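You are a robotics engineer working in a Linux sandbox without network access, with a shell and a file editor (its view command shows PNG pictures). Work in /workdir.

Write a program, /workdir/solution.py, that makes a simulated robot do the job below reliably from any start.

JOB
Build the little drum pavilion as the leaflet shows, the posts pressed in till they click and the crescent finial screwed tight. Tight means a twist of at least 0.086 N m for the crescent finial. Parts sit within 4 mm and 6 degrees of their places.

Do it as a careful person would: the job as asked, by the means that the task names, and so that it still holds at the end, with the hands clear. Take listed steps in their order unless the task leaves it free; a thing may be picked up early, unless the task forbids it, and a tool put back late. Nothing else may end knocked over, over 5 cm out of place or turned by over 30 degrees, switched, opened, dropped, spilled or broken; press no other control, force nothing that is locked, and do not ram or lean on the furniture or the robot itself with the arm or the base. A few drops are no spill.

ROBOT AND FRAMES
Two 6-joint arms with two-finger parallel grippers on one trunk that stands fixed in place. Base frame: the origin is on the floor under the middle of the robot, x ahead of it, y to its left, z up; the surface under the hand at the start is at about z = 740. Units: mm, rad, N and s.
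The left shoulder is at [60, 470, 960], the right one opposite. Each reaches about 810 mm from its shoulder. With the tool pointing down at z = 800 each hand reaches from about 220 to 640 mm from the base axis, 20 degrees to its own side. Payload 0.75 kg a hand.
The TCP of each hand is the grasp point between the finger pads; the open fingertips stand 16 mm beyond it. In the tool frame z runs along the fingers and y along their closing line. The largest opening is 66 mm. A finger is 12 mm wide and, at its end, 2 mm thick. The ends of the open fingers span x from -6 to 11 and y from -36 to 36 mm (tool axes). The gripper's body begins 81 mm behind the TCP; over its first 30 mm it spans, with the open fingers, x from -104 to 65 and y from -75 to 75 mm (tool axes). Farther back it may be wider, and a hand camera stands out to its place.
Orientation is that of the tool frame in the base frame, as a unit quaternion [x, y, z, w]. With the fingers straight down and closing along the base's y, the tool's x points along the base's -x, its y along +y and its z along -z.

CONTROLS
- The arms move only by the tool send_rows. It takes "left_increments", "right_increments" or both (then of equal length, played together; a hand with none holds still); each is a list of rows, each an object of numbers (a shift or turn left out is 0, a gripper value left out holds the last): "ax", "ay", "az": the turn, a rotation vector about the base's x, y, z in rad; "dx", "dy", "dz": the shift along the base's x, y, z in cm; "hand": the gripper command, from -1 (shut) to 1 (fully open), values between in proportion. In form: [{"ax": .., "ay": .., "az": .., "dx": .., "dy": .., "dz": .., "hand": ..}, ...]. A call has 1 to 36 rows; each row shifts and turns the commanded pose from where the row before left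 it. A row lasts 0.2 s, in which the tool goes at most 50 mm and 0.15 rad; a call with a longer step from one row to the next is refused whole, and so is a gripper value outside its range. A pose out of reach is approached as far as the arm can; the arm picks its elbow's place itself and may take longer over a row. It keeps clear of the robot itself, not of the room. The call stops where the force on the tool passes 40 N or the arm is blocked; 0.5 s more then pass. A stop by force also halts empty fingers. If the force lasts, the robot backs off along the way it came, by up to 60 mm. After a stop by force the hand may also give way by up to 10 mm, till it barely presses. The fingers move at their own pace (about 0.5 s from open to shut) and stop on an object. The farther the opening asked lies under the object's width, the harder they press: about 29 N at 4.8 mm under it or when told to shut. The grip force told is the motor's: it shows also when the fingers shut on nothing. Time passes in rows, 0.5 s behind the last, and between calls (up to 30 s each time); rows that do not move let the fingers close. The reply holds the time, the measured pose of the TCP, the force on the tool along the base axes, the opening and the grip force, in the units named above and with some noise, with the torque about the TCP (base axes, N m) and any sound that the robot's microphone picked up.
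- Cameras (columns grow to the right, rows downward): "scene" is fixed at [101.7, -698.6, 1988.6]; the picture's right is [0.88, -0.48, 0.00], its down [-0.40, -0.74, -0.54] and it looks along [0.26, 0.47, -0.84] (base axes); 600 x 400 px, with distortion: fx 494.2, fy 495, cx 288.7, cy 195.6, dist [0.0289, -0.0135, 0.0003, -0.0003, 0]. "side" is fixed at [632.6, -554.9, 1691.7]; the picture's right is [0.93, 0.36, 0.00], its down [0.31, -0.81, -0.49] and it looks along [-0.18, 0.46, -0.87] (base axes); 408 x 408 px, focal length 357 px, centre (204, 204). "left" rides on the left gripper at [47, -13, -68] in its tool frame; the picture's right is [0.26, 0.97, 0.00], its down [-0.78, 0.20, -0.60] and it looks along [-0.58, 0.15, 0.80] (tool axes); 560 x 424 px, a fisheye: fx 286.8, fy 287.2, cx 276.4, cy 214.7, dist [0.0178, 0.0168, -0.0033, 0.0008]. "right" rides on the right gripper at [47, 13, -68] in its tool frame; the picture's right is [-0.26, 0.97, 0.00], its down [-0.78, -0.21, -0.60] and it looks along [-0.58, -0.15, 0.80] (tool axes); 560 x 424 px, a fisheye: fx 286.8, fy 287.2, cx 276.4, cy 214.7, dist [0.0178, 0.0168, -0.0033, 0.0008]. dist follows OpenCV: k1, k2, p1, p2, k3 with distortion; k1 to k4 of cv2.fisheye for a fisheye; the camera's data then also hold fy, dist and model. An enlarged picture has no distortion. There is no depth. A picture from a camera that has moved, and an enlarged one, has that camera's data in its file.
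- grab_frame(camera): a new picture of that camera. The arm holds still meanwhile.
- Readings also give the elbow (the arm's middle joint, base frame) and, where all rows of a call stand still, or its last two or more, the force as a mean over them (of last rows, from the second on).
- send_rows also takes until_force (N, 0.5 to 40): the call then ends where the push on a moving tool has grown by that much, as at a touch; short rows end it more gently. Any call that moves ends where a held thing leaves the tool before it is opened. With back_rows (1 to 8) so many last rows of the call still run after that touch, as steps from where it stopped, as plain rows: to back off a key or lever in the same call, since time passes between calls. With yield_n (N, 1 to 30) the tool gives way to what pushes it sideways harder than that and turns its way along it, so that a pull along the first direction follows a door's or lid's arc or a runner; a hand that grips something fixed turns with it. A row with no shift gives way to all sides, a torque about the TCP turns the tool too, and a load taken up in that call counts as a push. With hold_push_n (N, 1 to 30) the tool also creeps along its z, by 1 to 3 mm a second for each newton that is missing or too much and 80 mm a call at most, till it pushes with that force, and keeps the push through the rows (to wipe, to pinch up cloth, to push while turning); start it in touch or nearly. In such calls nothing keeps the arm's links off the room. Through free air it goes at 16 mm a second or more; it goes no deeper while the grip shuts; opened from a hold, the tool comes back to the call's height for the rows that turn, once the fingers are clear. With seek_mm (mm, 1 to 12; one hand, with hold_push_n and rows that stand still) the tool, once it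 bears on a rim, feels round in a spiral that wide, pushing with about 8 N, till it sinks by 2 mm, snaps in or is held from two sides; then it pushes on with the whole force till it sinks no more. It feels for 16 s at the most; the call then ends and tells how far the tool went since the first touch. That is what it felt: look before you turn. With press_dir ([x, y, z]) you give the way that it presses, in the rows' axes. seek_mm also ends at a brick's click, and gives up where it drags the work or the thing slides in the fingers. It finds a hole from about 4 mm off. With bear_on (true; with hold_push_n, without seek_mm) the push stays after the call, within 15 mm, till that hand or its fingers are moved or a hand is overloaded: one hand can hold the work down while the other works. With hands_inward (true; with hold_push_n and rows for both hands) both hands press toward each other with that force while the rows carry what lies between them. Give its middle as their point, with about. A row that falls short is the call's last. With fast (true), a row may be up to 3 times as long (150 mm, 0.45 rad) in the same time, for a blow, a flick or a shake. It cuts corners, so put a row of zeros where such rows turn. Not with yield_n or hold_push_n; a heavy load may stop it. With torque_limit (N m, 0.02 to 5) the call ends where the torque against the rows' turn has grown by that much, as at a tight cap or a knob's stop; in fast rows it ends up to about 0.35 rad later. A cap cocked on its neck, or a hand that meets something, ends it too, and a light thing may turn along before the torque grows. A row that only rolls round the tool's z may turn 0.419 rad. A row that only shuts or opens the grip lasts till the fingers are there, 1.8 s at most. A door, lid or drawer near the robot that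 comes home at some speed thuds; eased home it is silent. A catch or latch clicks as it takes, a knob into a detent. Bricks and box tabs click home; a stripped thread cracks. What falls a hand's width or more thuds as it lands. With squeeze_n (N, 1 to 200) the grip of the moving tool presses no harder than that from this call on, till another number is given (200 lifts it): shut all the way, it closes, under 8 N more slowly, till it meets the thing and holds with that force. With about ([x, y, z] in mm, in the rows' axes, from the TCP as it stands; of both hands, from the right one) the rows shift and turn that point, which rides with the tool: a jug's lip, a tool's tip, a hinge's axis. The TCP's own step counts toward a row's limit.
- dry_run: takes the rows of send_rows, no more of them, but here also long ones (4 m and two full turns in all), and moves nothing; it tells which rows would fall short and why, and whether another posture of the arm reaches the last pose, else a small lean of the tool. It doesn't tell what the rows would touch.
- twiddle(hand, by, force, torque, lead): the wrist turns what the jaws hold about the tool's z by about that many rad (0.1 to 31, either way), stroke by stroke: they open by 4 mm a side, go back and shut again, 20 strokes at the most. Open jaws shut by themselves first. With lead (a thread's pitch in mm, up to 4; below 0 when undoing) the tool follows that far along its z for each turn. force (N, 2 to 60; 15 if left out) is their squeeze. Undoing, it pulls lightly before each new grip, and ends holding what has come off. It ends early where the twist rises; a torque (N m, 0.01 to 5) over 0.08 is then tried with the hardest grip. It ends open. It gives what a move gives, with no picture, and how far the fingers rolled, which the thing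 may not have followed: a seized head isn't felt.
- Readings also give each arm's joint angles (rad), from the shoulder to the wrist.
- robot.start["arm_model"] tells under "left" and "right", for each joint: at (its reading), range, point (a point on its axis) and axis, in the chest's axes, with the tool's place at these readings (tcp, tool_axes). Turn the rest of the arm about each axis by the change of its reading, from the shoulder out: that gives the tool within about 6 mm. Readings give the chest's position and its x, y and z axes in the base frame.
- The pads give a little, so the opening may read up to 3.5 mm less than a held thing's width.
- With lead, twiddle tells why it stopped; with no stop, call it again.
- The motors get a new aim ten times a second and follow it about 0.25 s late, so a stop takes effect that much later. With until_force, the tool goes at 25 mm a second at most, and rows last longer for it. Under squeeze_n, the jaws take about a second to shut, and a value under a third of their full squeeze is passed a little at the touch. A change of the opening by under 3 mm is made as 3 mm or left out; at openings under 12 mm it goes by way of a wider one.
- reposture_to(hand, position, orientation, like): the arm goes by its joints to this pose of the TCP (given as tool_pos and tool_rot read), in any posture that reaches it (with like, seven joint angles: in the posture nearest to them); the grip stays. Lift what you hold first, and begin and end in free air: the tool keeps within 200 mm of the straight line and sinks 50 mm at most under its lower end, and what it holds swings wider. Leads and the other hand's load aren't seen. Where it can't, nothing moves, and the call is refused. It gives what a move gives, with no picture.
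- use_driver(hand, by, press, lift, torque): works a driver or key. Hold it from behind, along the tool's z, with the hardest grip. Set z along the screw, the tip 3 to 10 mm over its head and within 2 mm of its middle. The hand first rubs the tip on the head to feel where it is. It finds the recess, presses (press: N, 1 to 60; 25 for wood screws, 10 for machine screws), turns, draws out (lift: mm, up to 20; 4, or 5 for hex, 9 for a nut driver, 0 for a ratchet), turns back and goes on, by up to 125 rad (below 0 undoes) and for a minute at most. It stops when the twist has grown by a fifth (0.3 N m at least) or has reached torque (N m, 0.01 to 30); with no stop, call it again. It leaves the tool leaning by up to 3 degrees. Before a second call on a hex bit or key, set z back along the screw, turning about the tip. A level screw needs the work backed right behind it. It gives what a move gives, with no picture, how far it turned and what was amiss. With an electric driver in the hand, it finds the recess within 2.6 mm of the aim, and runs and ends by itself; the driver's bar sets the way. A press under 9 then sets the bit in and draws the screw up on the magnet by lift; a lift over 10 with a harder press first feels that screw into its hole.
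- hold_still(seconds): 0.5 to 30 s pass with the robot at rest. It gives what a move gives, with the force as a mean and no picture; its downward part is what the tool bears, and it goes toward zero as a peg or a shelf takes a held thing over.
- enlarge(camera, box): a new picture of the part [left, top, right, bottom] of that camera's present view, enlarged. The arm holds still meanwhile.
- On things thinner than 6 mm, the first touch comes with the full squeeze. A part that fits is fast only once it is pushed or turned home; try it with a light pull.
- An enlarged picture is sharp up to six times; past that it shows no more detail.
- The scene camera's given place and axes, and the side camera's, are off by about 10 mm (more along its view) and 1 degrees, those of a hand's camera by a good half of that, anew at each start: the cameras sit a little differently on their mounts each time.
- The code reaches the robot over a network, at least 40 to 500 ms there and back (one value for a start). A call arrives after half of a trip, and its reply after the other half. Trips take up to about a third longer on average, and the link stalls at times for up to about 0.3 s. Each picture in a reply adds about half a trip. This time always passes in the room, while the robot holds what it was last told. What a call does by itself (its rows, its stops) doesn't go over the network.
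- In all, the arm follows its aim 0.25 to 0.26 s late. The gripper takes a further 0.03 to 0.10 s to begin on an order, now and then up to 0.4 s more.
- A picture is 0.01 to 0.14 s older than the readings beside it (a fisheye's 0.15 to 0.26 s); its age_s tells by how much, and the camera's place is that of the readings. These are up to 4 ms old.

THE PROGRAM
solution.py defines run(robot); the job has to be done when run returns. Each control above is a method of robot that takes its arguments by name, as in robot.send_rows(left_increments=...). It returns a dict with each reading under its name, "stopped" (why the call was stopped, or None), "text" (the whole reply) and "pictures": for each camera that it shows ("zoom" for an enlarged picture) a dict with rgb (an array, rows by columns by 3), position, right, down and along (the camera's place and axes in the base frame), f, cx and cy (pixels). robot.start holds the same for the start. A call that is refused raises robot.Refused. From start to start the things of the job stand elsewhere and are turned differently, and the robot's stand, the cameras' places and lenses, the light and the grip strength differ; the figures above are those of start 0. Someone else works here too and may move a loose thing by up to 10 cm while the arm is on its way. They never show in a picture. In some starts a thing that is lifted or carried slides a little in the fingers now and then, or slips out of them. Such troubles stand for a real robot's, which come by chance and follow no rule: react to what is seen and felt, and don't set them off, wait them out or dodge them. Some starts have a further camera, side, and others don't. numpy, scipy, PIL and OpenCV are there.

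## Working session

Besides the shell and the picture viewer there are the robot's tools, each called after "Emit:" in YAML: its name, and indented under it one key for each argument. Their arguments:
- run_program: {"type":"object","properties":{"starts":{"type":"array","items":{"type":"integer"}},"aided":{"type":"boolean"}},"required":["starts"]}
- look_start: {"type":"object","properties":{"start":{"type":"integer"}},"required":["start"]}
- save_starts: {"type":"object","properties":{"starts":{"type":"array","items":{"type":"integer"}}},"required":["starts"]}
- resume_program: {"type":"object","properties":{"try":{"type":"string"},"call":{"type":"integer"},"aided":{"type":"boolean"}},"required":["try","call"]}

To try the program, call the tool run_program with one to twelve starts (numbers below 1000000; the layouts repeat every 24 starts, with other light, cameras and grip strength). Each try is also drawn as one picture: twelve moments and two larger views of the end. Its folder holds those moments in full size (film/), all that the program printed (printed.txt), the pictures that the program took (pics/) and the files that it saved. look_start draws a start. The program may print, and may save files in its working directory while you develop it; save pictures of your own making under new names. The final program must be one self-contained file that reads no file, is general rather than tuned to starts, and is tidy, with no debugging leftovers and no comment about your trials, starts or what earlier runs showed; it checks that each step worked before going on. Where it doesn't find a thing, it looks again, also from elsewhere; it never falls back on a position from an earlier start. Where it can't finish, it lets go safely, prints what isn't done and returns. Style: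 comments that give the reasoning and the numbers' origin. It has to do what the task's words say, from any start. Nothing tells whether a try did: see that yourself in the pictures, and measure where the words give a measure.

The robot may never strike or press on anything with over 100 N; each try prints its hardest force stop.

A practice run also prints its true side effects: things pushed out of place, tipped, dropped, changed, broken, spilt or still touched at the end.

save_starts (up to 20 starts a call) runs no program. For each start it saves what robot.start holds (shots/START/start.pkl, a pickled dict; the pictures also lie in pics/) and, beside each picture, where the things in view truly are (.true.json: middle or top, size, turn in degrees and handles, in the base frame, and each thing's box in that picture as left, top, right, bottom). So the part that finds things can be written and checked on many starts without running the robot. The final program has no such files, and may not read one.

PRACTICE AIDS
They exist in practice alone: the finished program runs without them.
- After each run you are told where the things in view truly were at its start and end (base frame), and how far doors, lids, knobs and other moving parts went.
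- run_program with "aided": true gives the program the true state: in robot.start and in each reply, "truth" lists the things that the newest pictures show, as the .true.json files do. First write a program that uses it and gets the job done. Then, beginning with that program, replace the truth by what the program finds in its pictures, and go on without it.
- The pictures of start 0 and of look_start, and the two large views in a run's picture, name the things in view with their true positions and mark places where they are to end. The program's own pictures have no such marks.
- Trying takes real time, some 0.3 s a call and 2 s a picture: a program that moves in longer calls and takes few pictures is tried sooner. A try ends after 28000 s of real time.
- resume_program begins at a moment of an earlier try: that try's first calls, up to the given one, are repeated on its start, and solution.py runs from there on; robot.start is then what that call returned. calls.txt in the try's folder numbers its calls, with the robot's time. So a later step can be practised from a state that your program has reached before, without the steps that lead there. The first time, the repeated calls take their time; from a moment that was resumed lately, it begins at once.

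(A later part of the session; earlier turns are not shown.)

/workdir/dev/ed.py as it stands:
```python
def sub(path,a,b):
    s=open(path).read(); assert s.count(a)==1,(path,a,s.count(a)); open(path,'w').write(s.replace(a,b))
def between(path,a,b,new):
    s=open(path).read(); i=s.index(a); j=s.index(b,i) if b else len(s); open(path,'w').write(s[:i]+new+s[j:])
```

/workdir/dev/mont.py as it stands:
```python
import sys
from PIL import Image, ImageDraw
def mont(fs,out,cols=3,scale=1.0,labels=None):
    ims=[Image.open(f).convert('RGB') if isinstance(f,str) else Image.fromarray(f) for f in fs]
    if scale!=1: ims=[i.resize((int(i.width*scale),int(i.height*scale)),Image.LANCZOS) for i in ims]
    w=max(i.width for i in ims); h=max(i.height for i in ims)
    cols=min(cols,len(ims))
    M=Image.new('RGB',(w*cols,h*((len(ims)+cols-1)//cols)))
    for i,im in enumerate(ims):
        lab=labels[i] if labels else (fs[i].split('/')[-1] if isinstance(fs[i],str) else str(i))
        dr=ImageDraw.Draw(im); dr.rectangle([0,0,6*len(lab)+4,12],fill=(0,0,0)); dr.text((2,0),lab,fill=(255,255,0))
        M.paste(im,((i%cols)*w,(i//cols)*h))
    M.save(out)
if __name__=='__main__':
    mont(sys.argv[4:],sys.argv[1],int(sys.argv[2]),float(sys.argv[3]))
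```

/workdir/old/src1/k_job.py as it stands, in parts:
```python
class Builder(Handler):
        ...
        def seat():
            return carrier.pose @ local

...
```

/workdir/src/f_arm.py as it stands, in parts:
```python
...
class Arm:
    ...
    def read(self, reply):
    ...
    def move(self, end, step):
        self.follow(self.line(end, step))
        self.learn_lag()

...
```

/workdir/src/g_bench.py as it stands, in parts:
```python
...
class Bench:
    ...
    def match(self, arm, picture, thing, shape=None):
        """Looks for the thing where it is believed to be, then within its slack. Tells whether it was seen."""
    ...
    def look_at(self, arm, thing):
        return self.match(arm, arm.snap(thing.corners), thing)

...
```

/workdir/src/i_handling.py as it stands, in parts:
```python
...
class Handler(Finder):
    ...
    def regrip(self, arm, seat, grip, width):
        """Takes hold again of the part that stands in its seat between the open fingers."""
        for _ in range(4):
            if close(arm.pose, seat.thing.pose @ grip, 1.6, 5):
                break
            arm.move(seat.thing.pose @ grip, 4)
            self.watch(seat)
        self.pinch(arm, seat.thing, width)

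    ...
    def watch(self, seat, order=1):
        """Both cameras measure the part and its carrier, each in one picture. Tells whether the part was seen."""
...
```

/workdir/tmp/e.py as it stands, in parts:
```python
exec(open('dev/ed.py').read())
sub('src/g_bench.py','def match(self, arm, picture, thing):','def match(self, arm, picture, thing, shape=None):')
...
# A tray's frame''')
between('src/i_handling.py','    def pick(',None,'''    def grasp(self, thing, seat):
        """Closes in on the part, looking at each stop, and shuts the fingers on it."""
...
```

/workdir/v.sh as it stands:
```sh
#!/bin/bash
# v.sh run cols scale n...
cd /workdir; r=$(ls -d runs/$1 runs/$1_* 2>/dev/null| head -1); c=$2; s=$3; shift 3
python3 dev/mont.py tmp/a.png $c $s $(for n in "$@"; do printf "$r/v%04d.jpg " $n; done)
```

```bash
cd /workdir && cat src/f_arm.py src/g_bench.py; cat dev/shim.py
```

```text
# ---------------------------------------------------------------------------
# An arm: where its tool and camera truly are, and moves that allow for its joints' friction
# ---------------------------------------------------------------------------
# A joint comes to rest off its command: it sags under the hand's weight, and friction holds it back.
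# Both grow with the weight's lever about it. Fitted to the readings, this leaves about 0.7 mm at the tool.
SAG = np.array([0, 41.5, 23.4, 40, 40, 0]) * 1e-6  # rad for each mm of lever
FRICTION = np.array([1.6, 2.2, 5.5, 3.3, 3.2, 1.3]) * 1e-3
LOAD_FRICTION = np.array([0, 23.6, 0, 0, 0, 0]) * 1e-6
PLAY = spread(0.15, 0.5)  # what the fixed errors of the joints leave unexplained at each stop
STIFFNESS = np.array([200, 200, 200, 60, 60, 30]) * 1000.0  # N mm for each rad that a joint is held off


class Setback(Exception):
    """Something didn't work out; the step may be tried again."""


class Stopped(Setback):
    """A move ended early."""


class Defeat(Exception):
    """The job can't be finished."""


class Arm:
    def __init__(self, robot, belief, hand):
        self.robot, self.belief, self.hand = robot, belief, hand
        # The stated errors: degrees in the joints, millimetres in the stand, about 6 mm and 0.5 degrees in the mount.
        self.root = belief.add(at(*SHOULDER[hand]), spread(0.2, 7))
        self.offsets = belief.add(np.zeros(6), np.eye(6) * (1.8 * DEG) ** 2)
        self.play = belief.add(np.eye(4), PLAY)
        self.mount = belief.add(MOUNT[hand], spread(0.45, (3.5, 4, 6.5)))
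        self.lens = Picture(robot.start["pictures"][hand], hand)
        self.owed, self.sense = np.zeros(3), np.ones(6)
        self.held = self.taken_from = None
        self.shut = self.clicked = False
        self.read(robot.start)
        self.aim, self.command = self.q, self.q - self.lag(self.q, 0)

    def read(self, reply):
        # The tool's pose is told more finely than the joints are.
        coarse = np.delete(reply[self.hand + "_joint angles"], 2)
        fine = inverse(self.hand, frame(Rotation.from_quat(reply[self.hand + "_tool_rot"]).as_rotvec(),
                                        reply[self.hand + "_tool_pos"]), coarse)
        self.q = coarse if fine is None else fine
        self.opening, self.twist = reply[self.hand + "_opening"], reply[self.hand + "_moment"][2]
        self.belief.reset(self.play, np.eye(4), PLAY)
        self.listen(reply)

    def listen(self, reply):
        self.clicked |= "snap" in reply.get("text", "")

    def place(self):
        root = Place().then(self.root).moved(at(*-SHOULDER[self.hand]))
        q = self.q + self.offsets.value
        tool = forward(self.hand, q)
        slope = adjoint(root.pose @ at(*tool[:3, 3])) @ jacobian(self.hand, q)
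        return Place(root.pose @ tool, root.slopes + ((self.offsets, slope),)).then(self.play)

    def eye(self):
        return self.place().then(self.mount)

    @property
    def pose(self):
        return self.place().pose

    @property
    def stand(self):
        return self.root.value @ at(*-SHOULDER[self.hand])

    def pose_at(self, q):
        return self.stand @ forward(self.hand, q + self.offsets.value)

    def joints_for(self, pose):
        """The readings at which the tool truly has this pose (None: out of reach)."""
        q = inverse(self.hand, inv(self.stand) @ pose)
        if q is None:
            return None
        q = q - self.offsets.value
        return q if (q > JOINT_LOW).all() and (q < JOINT_HIGH).all() else None

    def reach(self, pose):
        q = self.joints_for(pose)
        if q is None:
            raise Setback(f"the {self.hand} arm doesn't reach")
        return q

    def strain(self, pose):
        """How awkward a pose is for this arm: under 3 with room to spare, inf if it can't be had."""
        q = self.joints_for(pose)
        if q is None:
            return np.inf
        near_ends = np.maximum(0, [(q[1] - 1) / 0.06, (1.1 - q[2]) / 0.4, (0.8 - q[2]) / 0.12,
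                                   (0.6 - q[4]) / 0.25, (q[4] - 1.8) / 0.12, (abs(q[5]) - 2.5) / 0.2])
        return near_ends @ near_ends + 0.3 * q[3] ** 2 + 0.1 * q[5] ** 2

    def bodies(self, q=None):
        """The hand and the forearm as (shape, pose)."""
        tool = self.pose if q is None else self.pose_at(q)
        wrist = self.stand @ links(self.hand, (self.q if q is None else q) + self.offsets.value)[3]
        return [(hand_shape(self.hand, round(self.opening)), tool), (FOREARM_SHAPE, wrist)]

    def snap(self, points=None, border=14):
        """A picture by the hand's camera, enlarged as far as these points of the room stay in it."""
        if points is None:
            reply = self.robot.grab_frame(camera=self.hand)
        else:
            size = self.lens.size
            pixels = self.lens.project(apply(inv(self.eye().pose), points)).clip(0, size)
            half = np.clip(np.ptp(pixels, axis=0).max() / 2 + border, size[0] / 12, size[1] / 2)  # sharp up to 6 times
            middle = np.clip((pixels.min(0) + pixels.max(0)) / 2, half, size - half)
            box = [int(value) for value in (*(middle - half), *(middle + half))]
            reply = self.robot.enlarge(camera=self.hand, box=box)
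        self.listen(reply)
        self.belief.loosen(self.play, PLAY)
        return Picture(reply["pictures"][self.hand if points is None else "zoom"], self.hand)

    def anchor(self):
        """Commands the pose that the arm has, with no push left in it. Rows let the command stray; this doesn't."""
        q = self.q - self.lag(self.q, 0)
        pose = forward(self.hand, q)
        with suppress(self.robot.Refused):  # as it is near the other arm
            self.read(self.robot.reposture_to(hand=self.hand, position=pose[:3, 3].tolist(),
                                              orientation=Rotation.from_matrix(pose[:3, :3]).as_quat().tolist(),
                                              like=np.insert(q, 2, 0).tolist()))
            self.command = q
        self.aim, self.owed = self.q, np.zeros(3)
        return self.command is q

    def send(self, commands, opening=None, **options):
        """Sends commands for the joints as rows of the tool's pose."""
        rows, start, load = [], self.q, self.held
        self.shut = self.shut if opening is None else opening == 0
        for q in commands:
            before, after = forward(self.hand, self.command), forward(self.hand, q)
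            turn, shift = six(after @ inv(before))[:3], after[:3, 3] - before[:3, 3] + self.owed
            count = int(max(norm(turn) / 0.149, norm(shift) / 49.5)) + 1
            row = dict(zip(("ax", "ay", "az", "dx", "dy", "dz"), (np.r_[turn, shift / 10] / count).tolist()))
            rows += [row if opening is None else {**row, "hand": 2 * opening / WIDE_OPEN - 1}] * count
            self.command, self.owed = q, np.zeros(3)
        for first in range(0, len(rows), 36):
            reply = self.robot.send_rows(**{self.hand + "_increments": rows[first:first + 36]}, **options)
            self.read(reply)
            if self.held and self.opening < 0.3 * self.held.kind.width:
                self.held.lose()
                self.held = None
            if reply["stopped"] or "out of reach" in reply["text"]:
                self.command = self.q
                self.anchor()
                raise Stopped(f"the {self.hand} arm was stopped: {reply['stopped'] or 'out of reach'}")
        self.belief.loosen(self.offsets, np.eye(6) * (0.04 * DEG) ** 2 * norm(self.q - start))
        if self.held is not load:
            raise Setback(f"the {load.kind.name} slipped out of the fingers")

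    def lag(self, q, sense):
        """Readings less commands at these joint angles, after each joint turned in this sense (1 or -1)."""
        slopes = jacobian(self.hand, q)
        lever = -slopes[5] + np.cross(slopes[:3].T, 120 * forward(self.hand, q)[:3, 2])[:, 2]  # the hand's weight lies 120 mm back
        return SAG * lever - sense * (FRICTION + LOAD_FRICTION * np.abs(lever))

    def follow(self, path, opening=None, rest=1, **options):
        """Leads the joints' readings through the path, each command ahead by its joint's lag."""
        commands = []
        for q in path:
            self.sense = np.where(np.abs(q - self.aim) > 1e-4, np.sign(q - self.aim), self.sense)
            ready = self.aim - self.lag(self.aim, self.sense)
            if not commands and np.abs(ready - self.command).max() > 0.004:
                commands.append(ready)  # first take up the friction, so that all joints set off together
            commands.append(q - self.lag(q, self.sense))
            self.aim = q
        self.send(commands + commands[-1:] * rest, opening, **options)

    def learn_lag(self):
        """After a move through free air: a share of its error, such as a load's sag, is made up in the next."""
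        self.owed = 0.3 * (forward(self.hand, self.aim) - forward(self.hand, self.q))[:3, 3].clip(-8, 8)

    def line(self, end, step, start=None):
        """Joint angles along the straight way to a tool pose, about step mm apart."""
        start = self.pose_at(self.aim) if start is None else start
        way = six(inv(start) @ end)
        count = int(np.hypot(norm(way[3:]), 200 * norm(way[:3])) / step) + 1
        return [self.reach(between(start, end, (k + 1) / count)) for k in range(count)]

    def move(self, end, step):
        self.follow(self.line(end, step))
        self.learn_lag()

    def set_opening(self, opening, **options):
        self.send([self.command], opening, **options)

    def wait(self, seconds):
        self.read(self.robot.hold_still(seconds=seconds))

    def relax(self):
        """Takes all push off: the commands go to the middle of the friction around where the joints are."""
        if not self.anchor():
            self.send([self.q - self.lag(self.q, 0)])
# ---------------------------------------------------------------------------
# The bench: looking at things, and getting about between them
# ---------------------------------------------------------------------------
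def raised(pose, height):
    return at(z=height) @ pose


class Bench:
    def __init__(self, robot):
        self.robot, self.belief = robot, Belief()
        self.things, self.fixed = [], []  # fixed: parts that have become one with their carrier
        self.arms = [Arm(robot, self.belief, hand) for hand in HANDS]

    def other(self, arm):
        return self.arms[arm is self.arms[0]]

    @property
    def free_arms(self):
        return [arm for arm in self.arms if not arm.held]

    def add(self, kind, carrier=None, pose=np.eye(4)):
        self.things.append(Thing(self.belief, kind, carrier, pose))
        return self.things[-1]

    def obstacles(self, *but):
        return [(thing.shape, thing.pose) for thing in self.things if thing.known and thing not in but] + FURNITURE

    def screens(self, arm, but=None):
        """All that may hide a thing from the arm's camera, as Outline takes it."""
        back = inv(arm.eye().pose)
        screens = [(finger_shape(round(arm.opening)), back @ arm.pose, 1.0)]
        screens += [(shape, back @ pose, 2.0) for shape, pose in self.other(arm).bodies()]
        return screens + [(thing.shape, back @ thing.pose, 0.8 if thing.kind.depth else -0.3)
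                          for thing in self.things if thing.known and thing is not but]

    def calibrate_camera(self, arm):
        """The open fingers are always in view, and show how the camera sits on the hand."""
        shape = finger_shape(round(arm.opening, 1))
        for points in (None, apply(arm.pose, shape.points)):
            picture = arm.snap(points)
            guess, covariance = self.belief.expect(arm.eye(), arm.place())
            fit = Fit(picture, shape, guess, 2 * covariance)
            if fit.support > 0.5:
                self.belief.learn(arm.eye, arm.place, fit.pose, fit.weight, fit.pull)

    def match(self, arm, picture, thing, shape=None):
        """Looks for the thing where it is believed to be, then within its slack. Tells whether it was seen."""
        guess, covariance = self.belief.expect(arm.eye(), thing.place())
        shape, screens = shape or thing.shape, self.screens(arm, thing)[:3 if shape else None]
        fit = Fit(picture, shape, guess, 2 * covariance + spread(0.1, 0.15), screens)
        if fit.support < 0.85 or fit.surprise > 4:
            loose = Fit(picture, shape, guess, 3 * covariance + thing.slack(), screens)
            if loose.support > 0.6 and (loose.support > fit.support + 0.1 or fit.surprise > 4):
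                self.belief.loosen(thing.where, thing.slack())
                fit = loose
        if fit.support < 0.55 or fit.count < 25:
            return False
        self.belief.learn(arm.eye, thing.place, fit.pose, fit.weight, fit.pull)
        return True

    def look_at(self, arm, thing):
        return self.match(arm, arm.snap(thing.corners), thing)

    def room(self, arm, q, obstacles, opening):
        """How far the hand, its load and the forearm are from everything at these joint angles."""
        (_, tool), forearm = arm.bodies(q)
        moving = [(hand_shape(arm.hand, round(opening)), tool), forearm]
        if arm.held:
            moving.append((arm.held.shape, tool @ arm.held.where.value))
        return min(clearance(shape, pose, obstacles, min(30, apply(pose, shape.corners)[:, 2].min() - TABLE))
                   for shape, pose in moving)

    def route(self, arm, start, goal, opening):
        """A path for the joints: straight if that is free, else over the top, and drawn in toward the shoulder."""
        obstacles = self.obstacles(arm.held) + self.other(arm).bodies()
        ends = [(arm.pose_at(q)[:3, 3], self.room(arm, q, obstacles, opening)) for q in (start, goal)]
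        lowest, best = min(point[2] for point, _ in ends), (-np.inf, None)
        for rise, pull in sorted(product((0, 30, 60, 100, 140, 190, 250, 310), (0, 70, 150)), key=sum):
            vias = [self.lifted(arm, q, max(0, lowest + rise - point[2]), pull) for q, (point, _) in zip((start, goal), ends)]
            path, margin = self.paced(arm, [start, *vias, goal]), np.inf
            for q in [q for a, b in zip([start] + path, path) for q in ((a + b) / 2, b)]:
                here = arm.pose_at(q)[:3, 3]
                # Fast moves stray by up to 20 mm; less is asked near the ends, where the pace is slow.
                wanted = min(22, *(room - 2 + 0.2 * norm(here - point) for point, room in ends))
                margin = min(margin, self.room(arm, q, obstacles, opening) - wanted)
                if margin <= best[0]:
                    break
            if margin >= 0:
                return path
            best = max(best, (margin, path), key=lambda option: option[0])
        if best[0] < -14:
            raise Setback(f"no free way for the {arm.hand} arm")
        return best[1]

    @staticmethod
    def lifted(arm, q, rise, pull):
        """The joints with the tool higher by rise, and nearer the shoulder by pull or by what the reach demands."""
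        pose = raised(forward(arm.hand, q), rise)
        wrist = pose[:3, 3] - WRIST * pose[:3, 2] - SHOULDER[arm.hand]
        span, out = max(585, norm(wrist - rise * UP)), norm(wrist[:2])
        allowed = min(max(out - pull, min(out, 220)), np.sqrt(max(span ** 2 - wrist[2] ** 2, 1)))
        result = inverse(arm.hand, at(*wrist[:2] * (allowed / out - 1)) @ pose)
        return q if result is None else result.clip(JOINT_LOW, JOINT_HIGH)

    @staticmethod
    def paced(arm, corners):
        """Rows along straight lines in the joints, setting off and ending gently."""
        fine = np.vstack([np.linspace(a, b, 8) for a, b in zip(corners, corners[1:])])
        poses = [forward(arm.hand, q) for q in fine]
        steps = np.array([six(inv(a) @ b) for a, b in zip(poses, poses[1:])])
        sizes = np.max([norm(steps[:, :3], axis=1) / 0.13, norm(steps[:, 3:], axis=1) / 36,
                        np.abs(np.diff(fine, axis=0)).max(1) / 0.2], 0)
        marks = np.r_[0, np.cumsum(sizes + 1e-9)]
        count = int(marks[-1]) + 3
        pace = np.minimum(1, np.minimum(np.arange(count) + 1, count - np.arange(count)) / 3)
        return list(np.array([np.interp(np.cumsum(pace) / pace.sum() * marks[-1], marks, joint) for joint in fine.T]).T)

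    def go(self, arm, pose, opening=None, then=()):
        goal, other = arm.reach(pose), self.other(arm)
        if min(clearance(*body, other.bodies(), 70) for body in arm.bodies(goal)) < 60:
            self.park(other)
        arm.follow(self.route(arm, arm.aim, goal, max(arm.opening, opening or 0)) + list(then), opening, rest=2)
        arm.learn_lag()

    @staticmethod
    def viewpoint(arm, point, distance, heading, tilt):
        """The tool pose that has the point at this distance in the camera's free view, just past the fingertips."""
        pose = pointing(heading, tilt)
        sight = MOUNT[arm.hand][:3, 3] + distance * unit(np.array([-0.35, 0.12 * SIDE[arm.hand], 0.93]))
        return at(*(point - apply(pose, sight))) @ pose

    def face(self, arm, points, tools=(), but=None):
        """Brings the arm to where it sees these points from the side.

        The other arm may be going to work there with these tool poses: then the two cameras are to look
        across each other, since each measures poorly along its own line of sight.
        """
        worker, middle = self.other(arm), points.mean(0)
        working = [body for tool in tools for height in (0, 50)
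                   for body in worker.bodies(self.lifted(worker, worker.reach(tool), height, 0))] or worker.bodies()
        obstacles = self.obstacles(worker.held)
        blinds = self.obstacles(worker.held, but) + working[:2]
        other_sight = unit(middle - (working[0][1] @ worker.mount.value)[:3, 3])
        outward = np.arctan2(*(middle - SHOULDER[arm.hand])[1::-1])

        def cost(pose):
            if arm.strain(pose) > 3:
                return np.inf
            hand, eye = hand_shape(arm.hand, WIDE_OPEN), (pose @ arm.mount.value)[:3, 3]
            sight = unit(middle - eye)
            if clearance(hand, pose, obstacles) < 30 or clearance(hand, pose, working, 70) < 70:
                return np.inf
            hidden = ~arm.lens.shows(arm.lens.project(apply(inv(pose @ arm.mount.value), points)), 25)
            for shape, place in blinds + [(finger_shape(WIDE_OPEN), pose)]:
                local = apply(inv(place), np.vstack([eye, points]))
                for solid in shape.solids:
                    hidden |= solid.entry(local[0], local[1:], 1.0) < 0.97
            return (0.5 * arm.strain(pose) + 6 * hidden.mean() + 3 * (sight @ other_sight) ** 2
                    + 2 * (sight[2] + 0.5) ** 2 + norm(middle - eye) / 200)

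        options = [self.viewpoint(arm, middle, distance, outward + turn * DEG, tilt * DEG) for distance, turn, tilt
                   in product((220, 280, 340), range(-60, 61, 15), (10, 25, 40, 50))]
        costs = [cost(pose) for pose in options]
        if min(costs) < cost(arm.pose_at(arm.aim)) - 0.5:
            self.go(arm, options[np.argmin(costs)], WIDE_OPEN)
        elif arm.opening < WIDE_OPEN - 3 and cost(arm.pose) < np.inf:
            arm.set_opening(WIDE_OPEN)

    def park(self, arm):
        side = SIDE[arm.hand]
        self.go(arm, pointing(-side * 20 * DEG, 0, (350, side * 300, 1070)), None if arm.held else WIDE_OPEN)

    def wake(self):
        for arm in self.arms:
            arm.anchor()
            self.park(arm)
            arm.anchor()
            self.calibrate_camera(arm)


# ======================= development shim =======================
import sys, time, pickle, traceback, os, builtins
cv2.setNumThreads(1)
np.set_printoptions(suppress=True, linewidth=220, precision=1, floatmode='fixed')
class D: n=0; clock=0; truth=None; bench=None; out=None; rec=[]; last=None; pic=None; t0=0; draw=True
def log(*a): builtins.print(*[('%.2f'%x if isinstance(x,float) else np.array(x) if isinstance(x,tuple) else x) for x in a],file=D.out)
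def print(*a):
    a=[('%.2f'%x if isinstance(x,float) else '(%.1f %.1f %.1fdeg)'%(x[0],x[1],x[2]/DEG) if isinstance(x,tuple) else x) for x in a]
    log('>>>',*a); builtins.print(D.n,*a)
def sixd(T): x=six(T); x[:3]/=DEG; return x
def flush():
    if D.pic is not None and D.draw: cv2.imwrite('v%04d.jpg'%D.pic[0],D.pic[1][...,::-1],[1,88])
    D.pic=None
class Spy:
    def __init__(s,robot): s.r=robot; s.start=robot.start; s.Refused=robot.Refused; D.rec.append(('start',{},dict(robot.start))); D.truth=robot.start.get('truth'); D.lens=robot.start.get('pictures')
    def __getattr__(s,name):
        def call(**k):
            try: r=getattr(s.r,name)(**k)
            except s.Refused as e: log('REFUSED',name,e); D.rec.append((name,k,str(e))); raise
            D.n+=1; D.clock=r.get('clock',D.clock)
            D.rec.append((name,k,dict(r,pictures={c:{a:b for a,b in p.items() if a!='rgb'} for c,p in (r.get('pictures') or {}).items()})))
            if r.get('pictures'):
                flush(); D.truth=r.get('truth'); D.pic=(D.n,np.array(list(r['pictures'].values())[0]['rgb']).copy())
            else:
                h=k.get('hand') or ('left' if 'left_increments' in k else 'right')
                f=sys._getframe(1); names=[]
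                while f and len(names)<5: names.append(f.f_code.co_name); f=f.f_back
                log('#%d t%.0f'%(D.n,D.clock),h[0],'/'.join([n for n in names if n not in('send','follow')][:2]),len(k.get(h+'_increments',())),'p',np.array(r[h+'_tool_pos']),'F',np.array(r[h+'_force']),'M',r[h+'_moment'],'o',str(r[h+'_opening']),str(r[h+'_gripper_force']),r.get('stopped') or '',
                    [l for l in r['text'].split('\n') if not l.startswith(('left_','right_','chest','clock','left joints allow','right joints allow'))] or '')
            return r
        return call
_learn=Belief.learn; _match=Bench.match; _fit=Fit.__init__; _lag=Arm.learn_lag
def fit(s,*a,**k): _fit(s,*a,**k); D.fits.append(s)
D.fits=[]; Fit.__init__=fit
def true_of(thing):
    c=[t for t in D.truth or () if t['name'].split()[-1]==thing.kind.name]
    if not c: return ''
    m=apply(thing.pose,thing.kind.shape.middle); t=min(c,key=lambda t:norm(m-t['centre']))
    return 'true%s y%d T%d err%s'%(np.array(t['centre']).astype(int),t['yaw'],t['tilt'],m-t['centre'])
def match(s,arm,picture,thing,*a,**k):
    D.fits=[]; before=inv(arm.eye().pose)@thing.pose; ok=_match(s,arm,picture,thing,*a,**k)
    for f,c in zip(D.fits,((0,255,255) if ok else (255,0,0),(0,255,0) if ok else (255,0,255))):
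        if D.pic and len(f.outline.points):
            for u in f.outline.pixels: cv2.circle(D.pic[1],tuple(int(v) for v in np.rint(u*16)),12,c,-1,cv2.LINE_AA,4)
    log('  v%d'%D.n,arm.hand[0],thing.kind.name,'ok' if ok else 'NO',' '.join('%.2f/%d/%.1f'%(f.support,f.count,getattr(f,'surprise',0)) for f in D.fits),'d',sixd(inv(before)@inv(arm.eye().pose)@thing.pose),true_of(thing))
    return ok
Bench.match=match
def lag(s,*a):
    log('    err',(s.q-s.aim)*1e3,'tip',(forward(s.hand,s.q)-forward(s.hand,s.aim))[:3,3],'lag',(s.q-s.command)*1e3,''.join('-+'[int(k>0)] for k in s.sense),'q',np.array2string(s.q,precision=2)); _lag(s,*a)
Arm.learn_lag=lag
_miss=Handler.miss
def miss(thing,pose):
    m=_miss(thing,pose); log('      miss %.1f %.1f'%m[:2],sixd(inv(pose)@thing.pose)); return m
Handler.miss=staticmethod(miss)
_run=globals().get('run')
def run(robot):
    D.out=open('out.txt','w',buffering=1); D.t0=time.time()
    try: (globals().get('trial') or _run)(Spy(robot))
    except Exception: log(traceback.format_exc()); print(' | '.join(l.strip()[-70:] for l in traceback.format_exc().split('\n') if not l.startswith('    '))[-300:])
    finally:
        flush(); pickle.dump(D.rec,open('rec.pkl','wb')); log('real',D.t0,time.time()-D.t0,'cpu',time.process_time())
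G={id(v):k for k,v in list(globals().items()) if isinstance(v,(Kind,Shape)) or isinstance(v,type) and v.__module__==Kind.__module__}
class PK(pickle.Pickler):
    def persistent_id(s,o): return 'robot' if isinstance(o,Spy) else G.get(id(o))
class UP_(pickle.Unpickler):
    def persistent_load(s,n): return D.robot if n=='robot' else globals()[n]
_attempt=Builder.attempt
def attempt(b,name,step):
    for a in b.arms: a.lens.log=a.lens.light=a.lens.rgb=None
    PK(open('ck_%d.pkl'%D.n,'wb')).dump(b); log('STEP',name,D.n,'t%.0f'%D.clock); return _attempt(b,name,step)
Builder.attempt=attempt
def restore(robot,path):
    D.robot=robot; D.n=int(path[:-4].split('_')[-1]); return UP_(open(path,'rb')).load()
_seek=Finder.seek
def seek(s,arm,picture,thing,*a):
    D.fits=[]; t0=time.process_time(); _seek(s,arm,picture,thing,*a)
    if D.pic and not thing.lost:
        for u in D.fits[-1].outline.pixels: cv2.circle(D.pic[1],tuple(int(v) for v in np.rint(u*16)),12,(0,255,255),-1,cv2.LINE_AA,4)
    log('  seek v%d'%D.n,arm.hand[0],thing.kind.name,'LOST' if thing.lost else 'found','%.0fs'%(time.process_time()-t0),' '.join('%.2f/%.2f'%(f.support,f.weakest)+('' if f.outline.picture is picture else '/%.1f*'%f.surprise) for f in D.fits),'' if thing.lost else sixd(thing.pose),'' if thing.lost else true_of(thing))
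Finder.seek=seek
```

```bash
cd /workdir && cat L.sh; W=190 ./L.sh 033_start17 228 246 | head -50; echo ....; W=190 ./L.sh 033_start17 410 436 | head -70
```

```text
#!/bin/bash
# L.sh run from to [extra filter]
cd /workdir; sed -n "$2,$3p" runs/$1/out.txt | grep -v "    err${4:+\|$4}" | sed 's/true\[[^]]*\] y-\?[0-9]* //; s/ err\[.*//; s/M \[[^]]*\] //; s/  */ /g' | cut -c1-${W:-150}
 v139 l base ok 1.00/29/0.7 d [-0.0 -0.1 -0.2 0.1 -0.2 0.0] T0
 v139 l drum ok 0.79/127/0.2 0.79/126/0.3 d [-0.1 0.0 0.0 -0.0 0.0 -0.0] T12
 v140 r base ok 0.88/134/0.1 d [ 0.0 0.0 0.0 -0.1 -0.0 0.0] T0
 v140 r drum ok 0.77/103/1.1 0.75/101/0.3 d [ 0.0 -0.1 -0.1 -0.1 -0.1 0.2] T12
 miss 1.4 -0.7 [ 0.1 0.3 0.0 -1.2 0.2 -0.9]
#141 t204 l enter/insert 7 p [368.5 -84.9 838.6] F [-0.2 0.3 4.3] o 52.5 20.1 
 miss 0.4 0.4 [ 0.0 -0.0 -0.0 0.1 0.4 0.3]
#142 t206 l settle/insert 4 p [368.3 -84.8 838.6] F [ 1.3 -1.2 2.2] o 52.5 20.9 
 v143 l base ok 1.00/26/0.3 d [ 0.0 -0.0 0.1 -0.1 0.1 0.1] T0
 v143 l drum ok 0.78/125/0.2 0.78/124/0.3 d [-0.0 0.0 0.0 -0.0 0.0 -0.0] T12
 v144 r base ok 0.89/135/0.8 d [-0.1 -0.0 -0.0 -0.1 0.2 -0.5] T0
 v144 r drum ok 0.70/93/0.7 0.73/97/0.2 d [ 0.0 -0.1 -0.0 0.0 -0.1 0.1] T12
 miss 0.5 0.5 [-0.1 -0.2 -0.3 0.3 0.0 0.3]
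#145 t208 l set_opening/let_go 1 p [368.4 -84.9 838.3] F [-1.0 1.5 1.2] o 65.9 0.0 
#146 t211 l move/withdraw 9 p [364.6 -68.9 881.6] F [ 5.0 -10.2 -1.9] o 65.9 0.1 
 v147 l base ok 0.99/74/0.5 d [ 0.0 0.0 -0.0 0.1 -0.3 0.4] T0
 v147 l drum ok 0.79/127/0.7 0.81/129/0.6 d [-2.0 0.2 0.1 0.1 0.3 0.2] T12
 v148 r base ok 0.91/192/0.7 d [ 0.0 -0.0 0.0 -0.1 -0.0 -0.4] T0
....
#230 t324 l plumb/balance 4 p [ 269.9 -138.2 820.3] F [-0.5 3.9 4.0] o 12.8 21.8 
 v231 l base ok 0.94/185/0.7 d [-0.0 0.1 -0.1 -0.0 -0.5 0.2] T0
 v231 l beater ok 0.92/171/0.6 d [ 0.4 -0.7 0.1 0.9 0.6 -0.0] T1
 v232 r base ok 0.99/255/0.7 d [ 0.1 -0.0 0.0 0.0 0.0 0.3] T0
 v232 r beater ok 0.94/174/1.6 d [-0.3 0.7 -0.2 -0.9 -0.6 0.5] T1
 miss 0.7 0.2 [ 0.2 -0.3 -0.2 0.5 0.4 0.2]
#233 t326 l anchor/relax 0 p [ 269.6 -138.3 820.3] F [ 0.0 -1.1 -0.3] o 12.8 21.3 
#234 t328 l set_opening/balance 1 p [ 269.7 -138.4 820.5] F [ 1.6 -3.4 0.0] o 15.7 0.1 
#235 t329 l set_opening/let_go 1 p [ 269.3 -138.3 820.6] F [ 0.0 1.3 -0.6] o 27.8 0.0 
#236 t332 r wait/balance 0 p [ 351.2 -305.4 867.2] F [0.0 1.1 0.9] o 65.9 0.1 
 v237 l base ok 0.98/180/0.7 d [ 0.1 -0.1 -0.0 0.2 0.1 -0.5] T0
 v237 l beater ok 0.99/246/2.1 d [-3.0 4.2 1.1 1.6 1.5 -0.2] T9
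 v238 r base ok 0.99/241/0.7 d [ 0.0 0.0 0.0 -0.0 0.1 0.5] T0
 v238 r beater ok 0.97/226/1.9 d [-1.3 1.6 -1.4 -1.9 -1.3 -0.0] T9
 v239 r base ok 1.00/252/0.5 d [ 0.0 -0.1 0.0 0.1 -0.0 -0.0] T0
 v239 r beater ok 0.99/232/0.7 d [-0.2 0.2 0.3 -0.3 -0.1 -0.1] T9
 v240 l base ok 0.93/183/1.3 d [ 0.0 0.1 -0.0 -0.3 -0.5 0.7] T0
 v240 l beater ok 0.99/249/1.1 d [ 0.1 -0.2 0.0 0.2 0.3 -0.2] T9
>>> put in a beater: the left arm doesn't reach
#241 t337 l move/back_off 12 p [ 268.3 -119.9 861.4] F [ 4.8 -10.7 -2.4] o 27.8 0.1 
 miss 0.2 0.2 [-4.2 5.9 -0.3 0.0 0.2 0.2]
#242 t339 r anchor/grasp 0 p [ 350.7 -305.9 866.9] F [ 0.7 -0.5 -2.9] o 65.9 0.0 
#243 t344 l go/park 20 p [ 353.7 303.1 1070.1] F [ 4.5 -3.1 1.1] o 65.6 0.0 
#244 t348 r go/grasp 16 p [ 273.4 -169.8 927.7] F [ 0.7 0.5 -3.5] o 27.8 0.1 
```

```bash
cd /workdir && cat > C.sh <<'E'
#!/bin/bash
# C.sh run fromcall tocall [extra filter]
cd /workdir; f=runs/$1/out.txt
a=$(awk -v n=$2 'match($0,/^(#| +v| +seek v)[0-9]+/){s=substr($0,RSTART,RLENGTH); gsub(/[^0-9]/,"",s); if(s+0>=n){print NR; exit}}' $f)
b=$(awk -v n=$3 'match($0,/^(#| +v| +seek v)[0-9]+/){s=substr($0,RSTART,RLENGTH); gsub(/[^0-9]/,"",s); if(s+0>n){print NR-1; exit}}' $f)
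./L.sh $1 $a ${b:-99999} "$4"
E
chmod +x C.sh; W=170 ./C.sh 033_start17 410 445 "base ok" | head -70
```

```text
#410 t560 l settle/insert 7 p [ 300.4 -132.5 863.4] F [-0.7 -0.1 5.2] o 12.8 21.2 
 v411 l post ok 0.95/168/1.6 d [-0.3 0.2 0.1 -0.3 -0.6 -0.1] T0
 v412 r post ok 0.64/116/0.5 0.70/125/0.7 d [-0.0 -0.0 -0.3 -0.0 -0.0 -0.0] T0
 miss 0.4 1.2 [-0.1 0.1 0.1 -0.3 0.3 1.2]
 miss 0.4 1.2 [-0.1 0.1 0.1 -0.3 0.3 1.2]
 miss 0.4 1.2 [-0.1 0.1 0.1 -0.3 0.3 1.2]
#413 t562 l anchor/relax 0 p [ 300.0 -132.6 863.5] F [ 0.3 -2.9 -1.2] o 12.8 21.3 
#414 t563 l set_opening/let_go 1 p [ 299.9 -133.0 862.9] F [ 2.8 -7.7 -1.0] o 29.8 0.0 
#415 t566 l move/regrip 10 p [ 299.0 -131.1 893.2] F [-0.4 -1.7 -3.8] o 29.8 0.1 
 v416 l post ok 0.98/133/1.4 d [-0.2 0.1 0.6 0.3 -0.4 2.1] T0
 v417 r post ok 0.56/144/1.4 0.59/147/1.3 d [-0.4 0.0 -0.2 -0.2 0.1 -0.2] T0
#418 t568 l move/regrip 3 p [ 300.5 -131.9 895.6] F [-3.3 9.2 -0.1] o 29.8 0.0 
 v419 l post ok 1.00/131/1.1 d [ 0.2 -0.0 0.4 0.0 -0.3 0.3] T0
 v420 r post ok 0.59/151/0.9 0.76/187/2.3 d [ 5.0 -4.2 -0.2 -0.6 -0.6 -1.4] T0
#421 t572 l move/regrip 10 p [ 292.6 -117.8 894.3] F [ 3.1 -10.6 -1.0] o 29.8 0.1 
 v422 l post ok 0.91/129/4.5 0.96/135/1.9 d [-4.6 4.1 -0.6 0.4 0.9 0.9] T0
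 v423 r post ok 0.59/77/1.6 0.72/183/1.7 d [ 3.8 -3.4 -1.8 -0.1 -0.5 -0.5] T0
#424 t575 l move/regrip 5 p [ 292.8 -119.5 892.8] F [-2.1 7.5 0.9] o 29.8 0.1 
 v425 l post ok 0.96/132/2.0 d [-3.9 3.1 -5.5 -0.0 0.3 0.8] T0
 v426 r post ok 0.56/74/1.9 0.81/200/2.3 d [ 5.6 -3.7 -0.3 -0.4 -0.4 -1.0] T0
#427 t577 l set_opening/pinch 1 p [ 293.0 -119.2 892.7] F [-1.7 5.5 0.1] o 0.0 16.5 
>>> put in a post: the fingers didn't close on the post
#428 t578 l set_opening/back_off 1 p [ 294.4 -118.5 893.4] F [-2.2 6.4 0.2] o 8.0 0.2 
#429 t581 l move/back_off 12 p [282.4 -97.1 932.0] F [ 2.7 -7.8 -1.8] o 8.0 0.0 
 miss 0.7 0.5 [ 5.5 -4.0 -7.4 -0.4 -0.5 0.5]
#430 t587 r anchor/grasp 0 p [ 404.8 -286.0 849.5] F [ 3.1 0.3 -2.8] o 65.6 0.0 
#431 t591 l go/park 18 p [ 351.8 302.7 1069.5] F [ 4.1 -2.4 0.5] o 65.6 0.0 
#432 t597 r go/grasp 22 p [ 283.4 -128.1 933.9] F [ 0.6 1.1 -1.9] o 29.4 0.1 
 v433 r post ok 0.77/170/1.7 0.80/157/1.4 d [-5.7 4.0 0.2 -0.2 1.1 1.6] T0
#434 t599 r move/grasp 6 p [ 301.2 -140.7 882.3] F [0.0 1.2 2.7] o 29.4 0.0 
 v435 r post ok 0.81/133/1.5 0.79/131/0.9 d [ 0.2 -0.1 1.8 -1.0 1.4 -1.0] T0
#436 t602 r move/grasp 5 p [ 305.5 -138.4 859.1] F [-0.3 -0.8 1.5] o 29.4 0.1 
 v437 r post ok 0.87/180/0.4 d [ 0.1 0.0 -0.1 -0.0 -0.1 0.3] T0
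#438 t604 r move/grasp 5 p [ 309.7 -137.5 836.8] F [-0.5 0.5 2.2] o 29.4 0.1 
 v439 r post ok 0.81/149/0.8 0.92/164/1.6 d [ 1.2 1.7 3.7 -2.7 1.8 0.5] T0
#440 t606 r move/grasp 4 p [ 310.5 -137.0 837.2] F [ 4.1 5.0 -2.8] o 29.4 0.2 
 v441 r post ok 0.91/165/0.7 d [ 0.0 0.3 0.4 -0.9 -0.0 -0.1] T0
#442 t607 r set_opening/pinch 1 p [ 310.4 -137.0 837.1] F [4.1 6.1 0.0] o 12.5 21.2 
 miss 4.4 1.6 [ 1.4 2.1 -1.3 -3.5 2.6 1.6]
#443 t609 r plumb/press 7 p [ 309.8 -135.4 838.3] F [-0.9 -2.2 1.9] o 12.5 20.7 
 v444 l post ok 0.96/71/0.6 d [-0.2 -0.5 0.6 2.0 -0.9 -0.4] T0
 v445 r post ok 0.81/124/0.8 0.86/125/1.1 d [ 0.1 0.3 0.2 -0.2 -0.1 0.1] T0
 miss 0.9 1.6 [-0.1 -0.2 0.5 0.8 -0.6 1.6]
 miss 0.9 1.6 [-0.1 -0.2 0.5 0.8 -0.6 1.6]
```

```bash
cd /workdir && ./v.sh 033_start17 3 0.6 417 419 420 422 423 426
```

```text
(no output)
```

View /workdir/tmp/a.png

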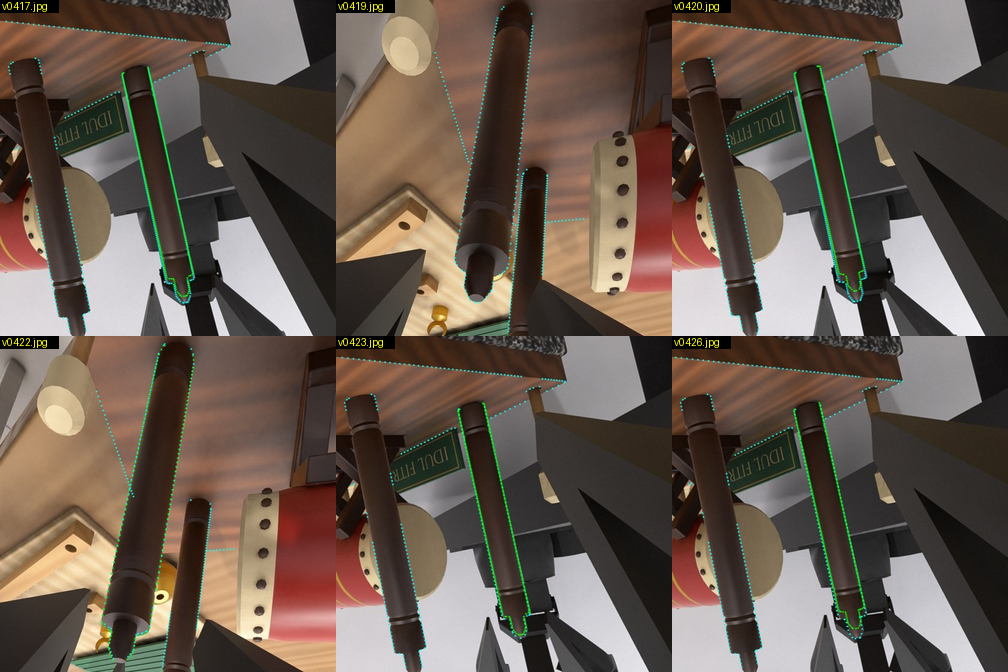

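```bash
cd /workdir && python3 - <<'E'
exec(open('dev/ed.py').read())
sub('src/i_handling.py','''            arm.move(seat.thing.pose @ grip, 4)
            self.watch(seat)
''','''            arm.move(seat.thing.pose @ grip, 4)
            self.look_at(arm, seat.thing)
''')
E
grep -H "slipped out" runs/*/out.txt | cut -c1-150; grep -H "isn't where it was" runs/03*/out.txt | cut -c1-150; ls runs | awk -F_ '{print $1}' | uniq -c | tr '\n' ' '
```

```text
runs/030_start10/out.txt:>>> put in a dome: the dome isn't where it was
runs/031_start26/out.txt:>>> set the base in reach: the base isn't where it was
runs/031_start27/out.txt:>>> put in a finial: the finial isn't where it was
runs/031_start27/out.txt:>>> put in a finial: the finial isn't where it was
runs/031_start28/out.txt:>>> put in a beam: the beam isn't where it was
runs/031_start28/out.txt:>>> put in a finial: the finial isn't where it was
runs/031_start28/out.txt:>>> put in a finial: the finial isn't where it was
runs/031_start32/out.txt:>>> put in a finial: the finial isn't where it was
runs/031_start5/out.txt:>>> put in a post: the post isn't where it was
runs/031_start5/out.txt:>>> put in a post: the base isn't where it was
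runs/031_start6/out.txt:>>> put in a finial: the finial isn't where it was
runs/033_start27/out.txt:>>> put in a finial: the finial isn't where it was
      1 002       1 003       2 004       1 005       2 006       1 007       1 008       1 009       4 010       3 011       3 012       3 013       1 014       1 015       3 016       2 017       1 018       1 019       1 020       1 021       1 022       1 023       1 024       1 025       1 026       1 027       4 028       4 029       8 030      10 031       4 032       4 033 
```

```bash
cd /workdir && grep -l -i "left the\|leaves\|slip" runs/*/out.txt | head -20; grep -h -i "left the\|slip" runs/*/out.txt | cut -c1-220 | head -20; cat runs/03*/printed.txt | sed 's/^[0-9]* //' | sed 's/0\.[0-9]* N m//' | sort | uniq -c | sort -rn | head -40 | cut -c1-200
```

```text
runs/012_start9/out.txt
runs/013_start2/out.txt
runs/013_start8/out.txt
runs/028_start15/out.txt
runs/028_start18/out.txt
runs/031_start5/out.txt
#89 t128 l pick/put 7 p [424.4 306.8 821.4] F [2.0 0.6 1.5] M [-0.01, 0.1, -0.06] o 0.0 25.4 stopped in row 7 (left hand): the held thing left the tool; the commanded pose is now the measured one ['stopped in row 7 (left
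>>> SETBACK the left arm was stopped: stopped in row 7 (left hand): the held thing left the tool; the commanded pose is now the measured one
<run_path>.Setback: the left arm was stopped: stopped in row 7 (left hand): the held thing left the tool; the commanded pose is now the measured one
>>> , line 1327, in trial | File "solution.py", line 1321, in put | File "solution.py", line 1194, in put | File "solution.py", line 1090, in pick | File "solution.py", line 830, in follow | File "solution.py", line 811,
#219 t341 l put/put 3 p [398.2   4.3 817.9] F [ 0.2 -0.6  3.8] M [0.09, 0.25, 0.16] o 0.0 23.2 stopped in row 3 (left hand): the held thing left the tool; the commanded pose is now the measured one ['stopped in row 3 (le
>>> SETBACK the left arm was stopped: stopped in row 3 (left hand): the held thing left the tool; the commanded pose is now the measured one
<run_path>.Setback: the left arm was stopped: stopped in row 3 (left hand): the held thing left the tool; the commanded pose is now the measured one
#278 t469 l put/put 3 p [317.6 -56.6 824.4] F [-1.5  1.3  3.1] M [0.07, -0.18, 0.1] o 0.0 24.5 stopped in row 3 (left hand): the held thing left the tool; the commanded pose is now the measured one ['stopped in row 3 (le
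>>> SETBACK the left arm was stopped: stopped in row 3 (left hand): the held thing left the tool; the commanded pose is now the measured one
#498 t781 r move/pick 8 p [ 557.9 -284.6  831.1] F [ 3.2  0.1 -0.8] M [-0.04, 0.06, 0.03] o 3.5 33.0 stopped in row 8 (right hand): the held thing left the tool; the commanded pose is now the measured one ['stopped in ro
>>> put in a roof: the right arm was stopped: stopped in row 8 (right hand): the held thing left the tool; the commanded pose is now the measured one
#621 t920 r go/insert 21 p [ 608.8 -292.8 1013.0] F [-3.6 -0.9 -1.0] M [-0.03, -0.15, -0.08] o 0.0 24.0 stopped in row 7 (right hand): the held thing left the tool; the commanded pose is now the measured one ['stopped in
>>> put in a roof: the right arm was stopped: stopped in row 7 (right hand): the held thing left the tool; the commanded pose is now the measured one
#350 t475 r go/park 13 p [ 355.3 -235.9 1004.0] F [-0.7  0.2 -0.4] M [-0.07, 0.15, 0.0] o 0.0 16.2 stopped in row 8 (right hand): the held thing left the tool; the commanded pose is now the measured one ['heard: thud', '
>>> put in a post: the right arm was stopped: stopped in row 8 (right hand): the held thing left the tool; the commanded pose is now the measured one
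     19 put in a beater: the beater sits askew
     17 the finial is tight: 
      7 put in a post: the post didn't click
      7 put in a finial: the finial isn't where it was
      5 put in a cradle: the cradle can't be put in as it is held
      5 put in a beam: the right arm was stopped: out of reach
      5 put in a beam: no grip for the beam
      2 Giving up: no success in 5 tries. Not done: put in a beam; put in a beam; put in a roof; put in a dome; put in a finial; screw the finial tight; check the pavilion
      1 set the base in reach: the base isn't where it was
      1 put in a post: the right arm was stopped: stopped in row 8 (right hand): the held thing left the tool; the commanded pose is now the measured one
      1 put in a post: the post isn't where it was
      1 put in a post: the fingers didn't close on the post
      1 put in a post: the base isn't where it was
      1 put in a dome: the dome isn't where it was
      1 put in a cradle: the left arm doesn't reach
      1 put in a beater: the left arm doesn't reach
      1 put in a beam: the beam isn't where it was
      1 Giving up: the base is nowhere to be seen. Not done: put in a post; put in a post; put in a post; check the parts on the base; put in a beam; put in a beam; put in a roof; put in a dome; put i
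      1 Giving up: no success in 5 tries. Not done: put in a cradle; put in a cradle; put in a drum; put in a plaque; put in a beater; put in a beater; put in a post; put in a post; put in a post; put
      1 Giving up: no success in 5 tries. Not done: put in a beater; put in a beater; put in a post; put in a post; put in a post; put in a post; check the parts on the base; put in a beam; put in a b
      1 C 6 9 0 5 8 3 | F 0 8 0 8 1 0 | G 0 9 0 8 1 8 | H 0 8 3 3 8 0 | I 5 2 0 0 8 7
      1 C 3 4 0 0 0 0 | F 4 8 5 0 7 0 | G 0 9 0 5 4 0 | H 4 11 0 3 2 0 | I 4 1 3 0 0 0
      1 C 1 7 7 5 9 1 | F 0 9 0 2 3 11 | G 0 8 7 0 0 9 | H 1 7 5 0 0 9 | I 10 6 0 0 1 0
      1 C 0 0 7 10 8 0 | F 0 5 7 0 8 7 | G 1 0 7 0 0 0 | H 1 8 0 10 0 0 | I 0 0 1 3 7 0
```

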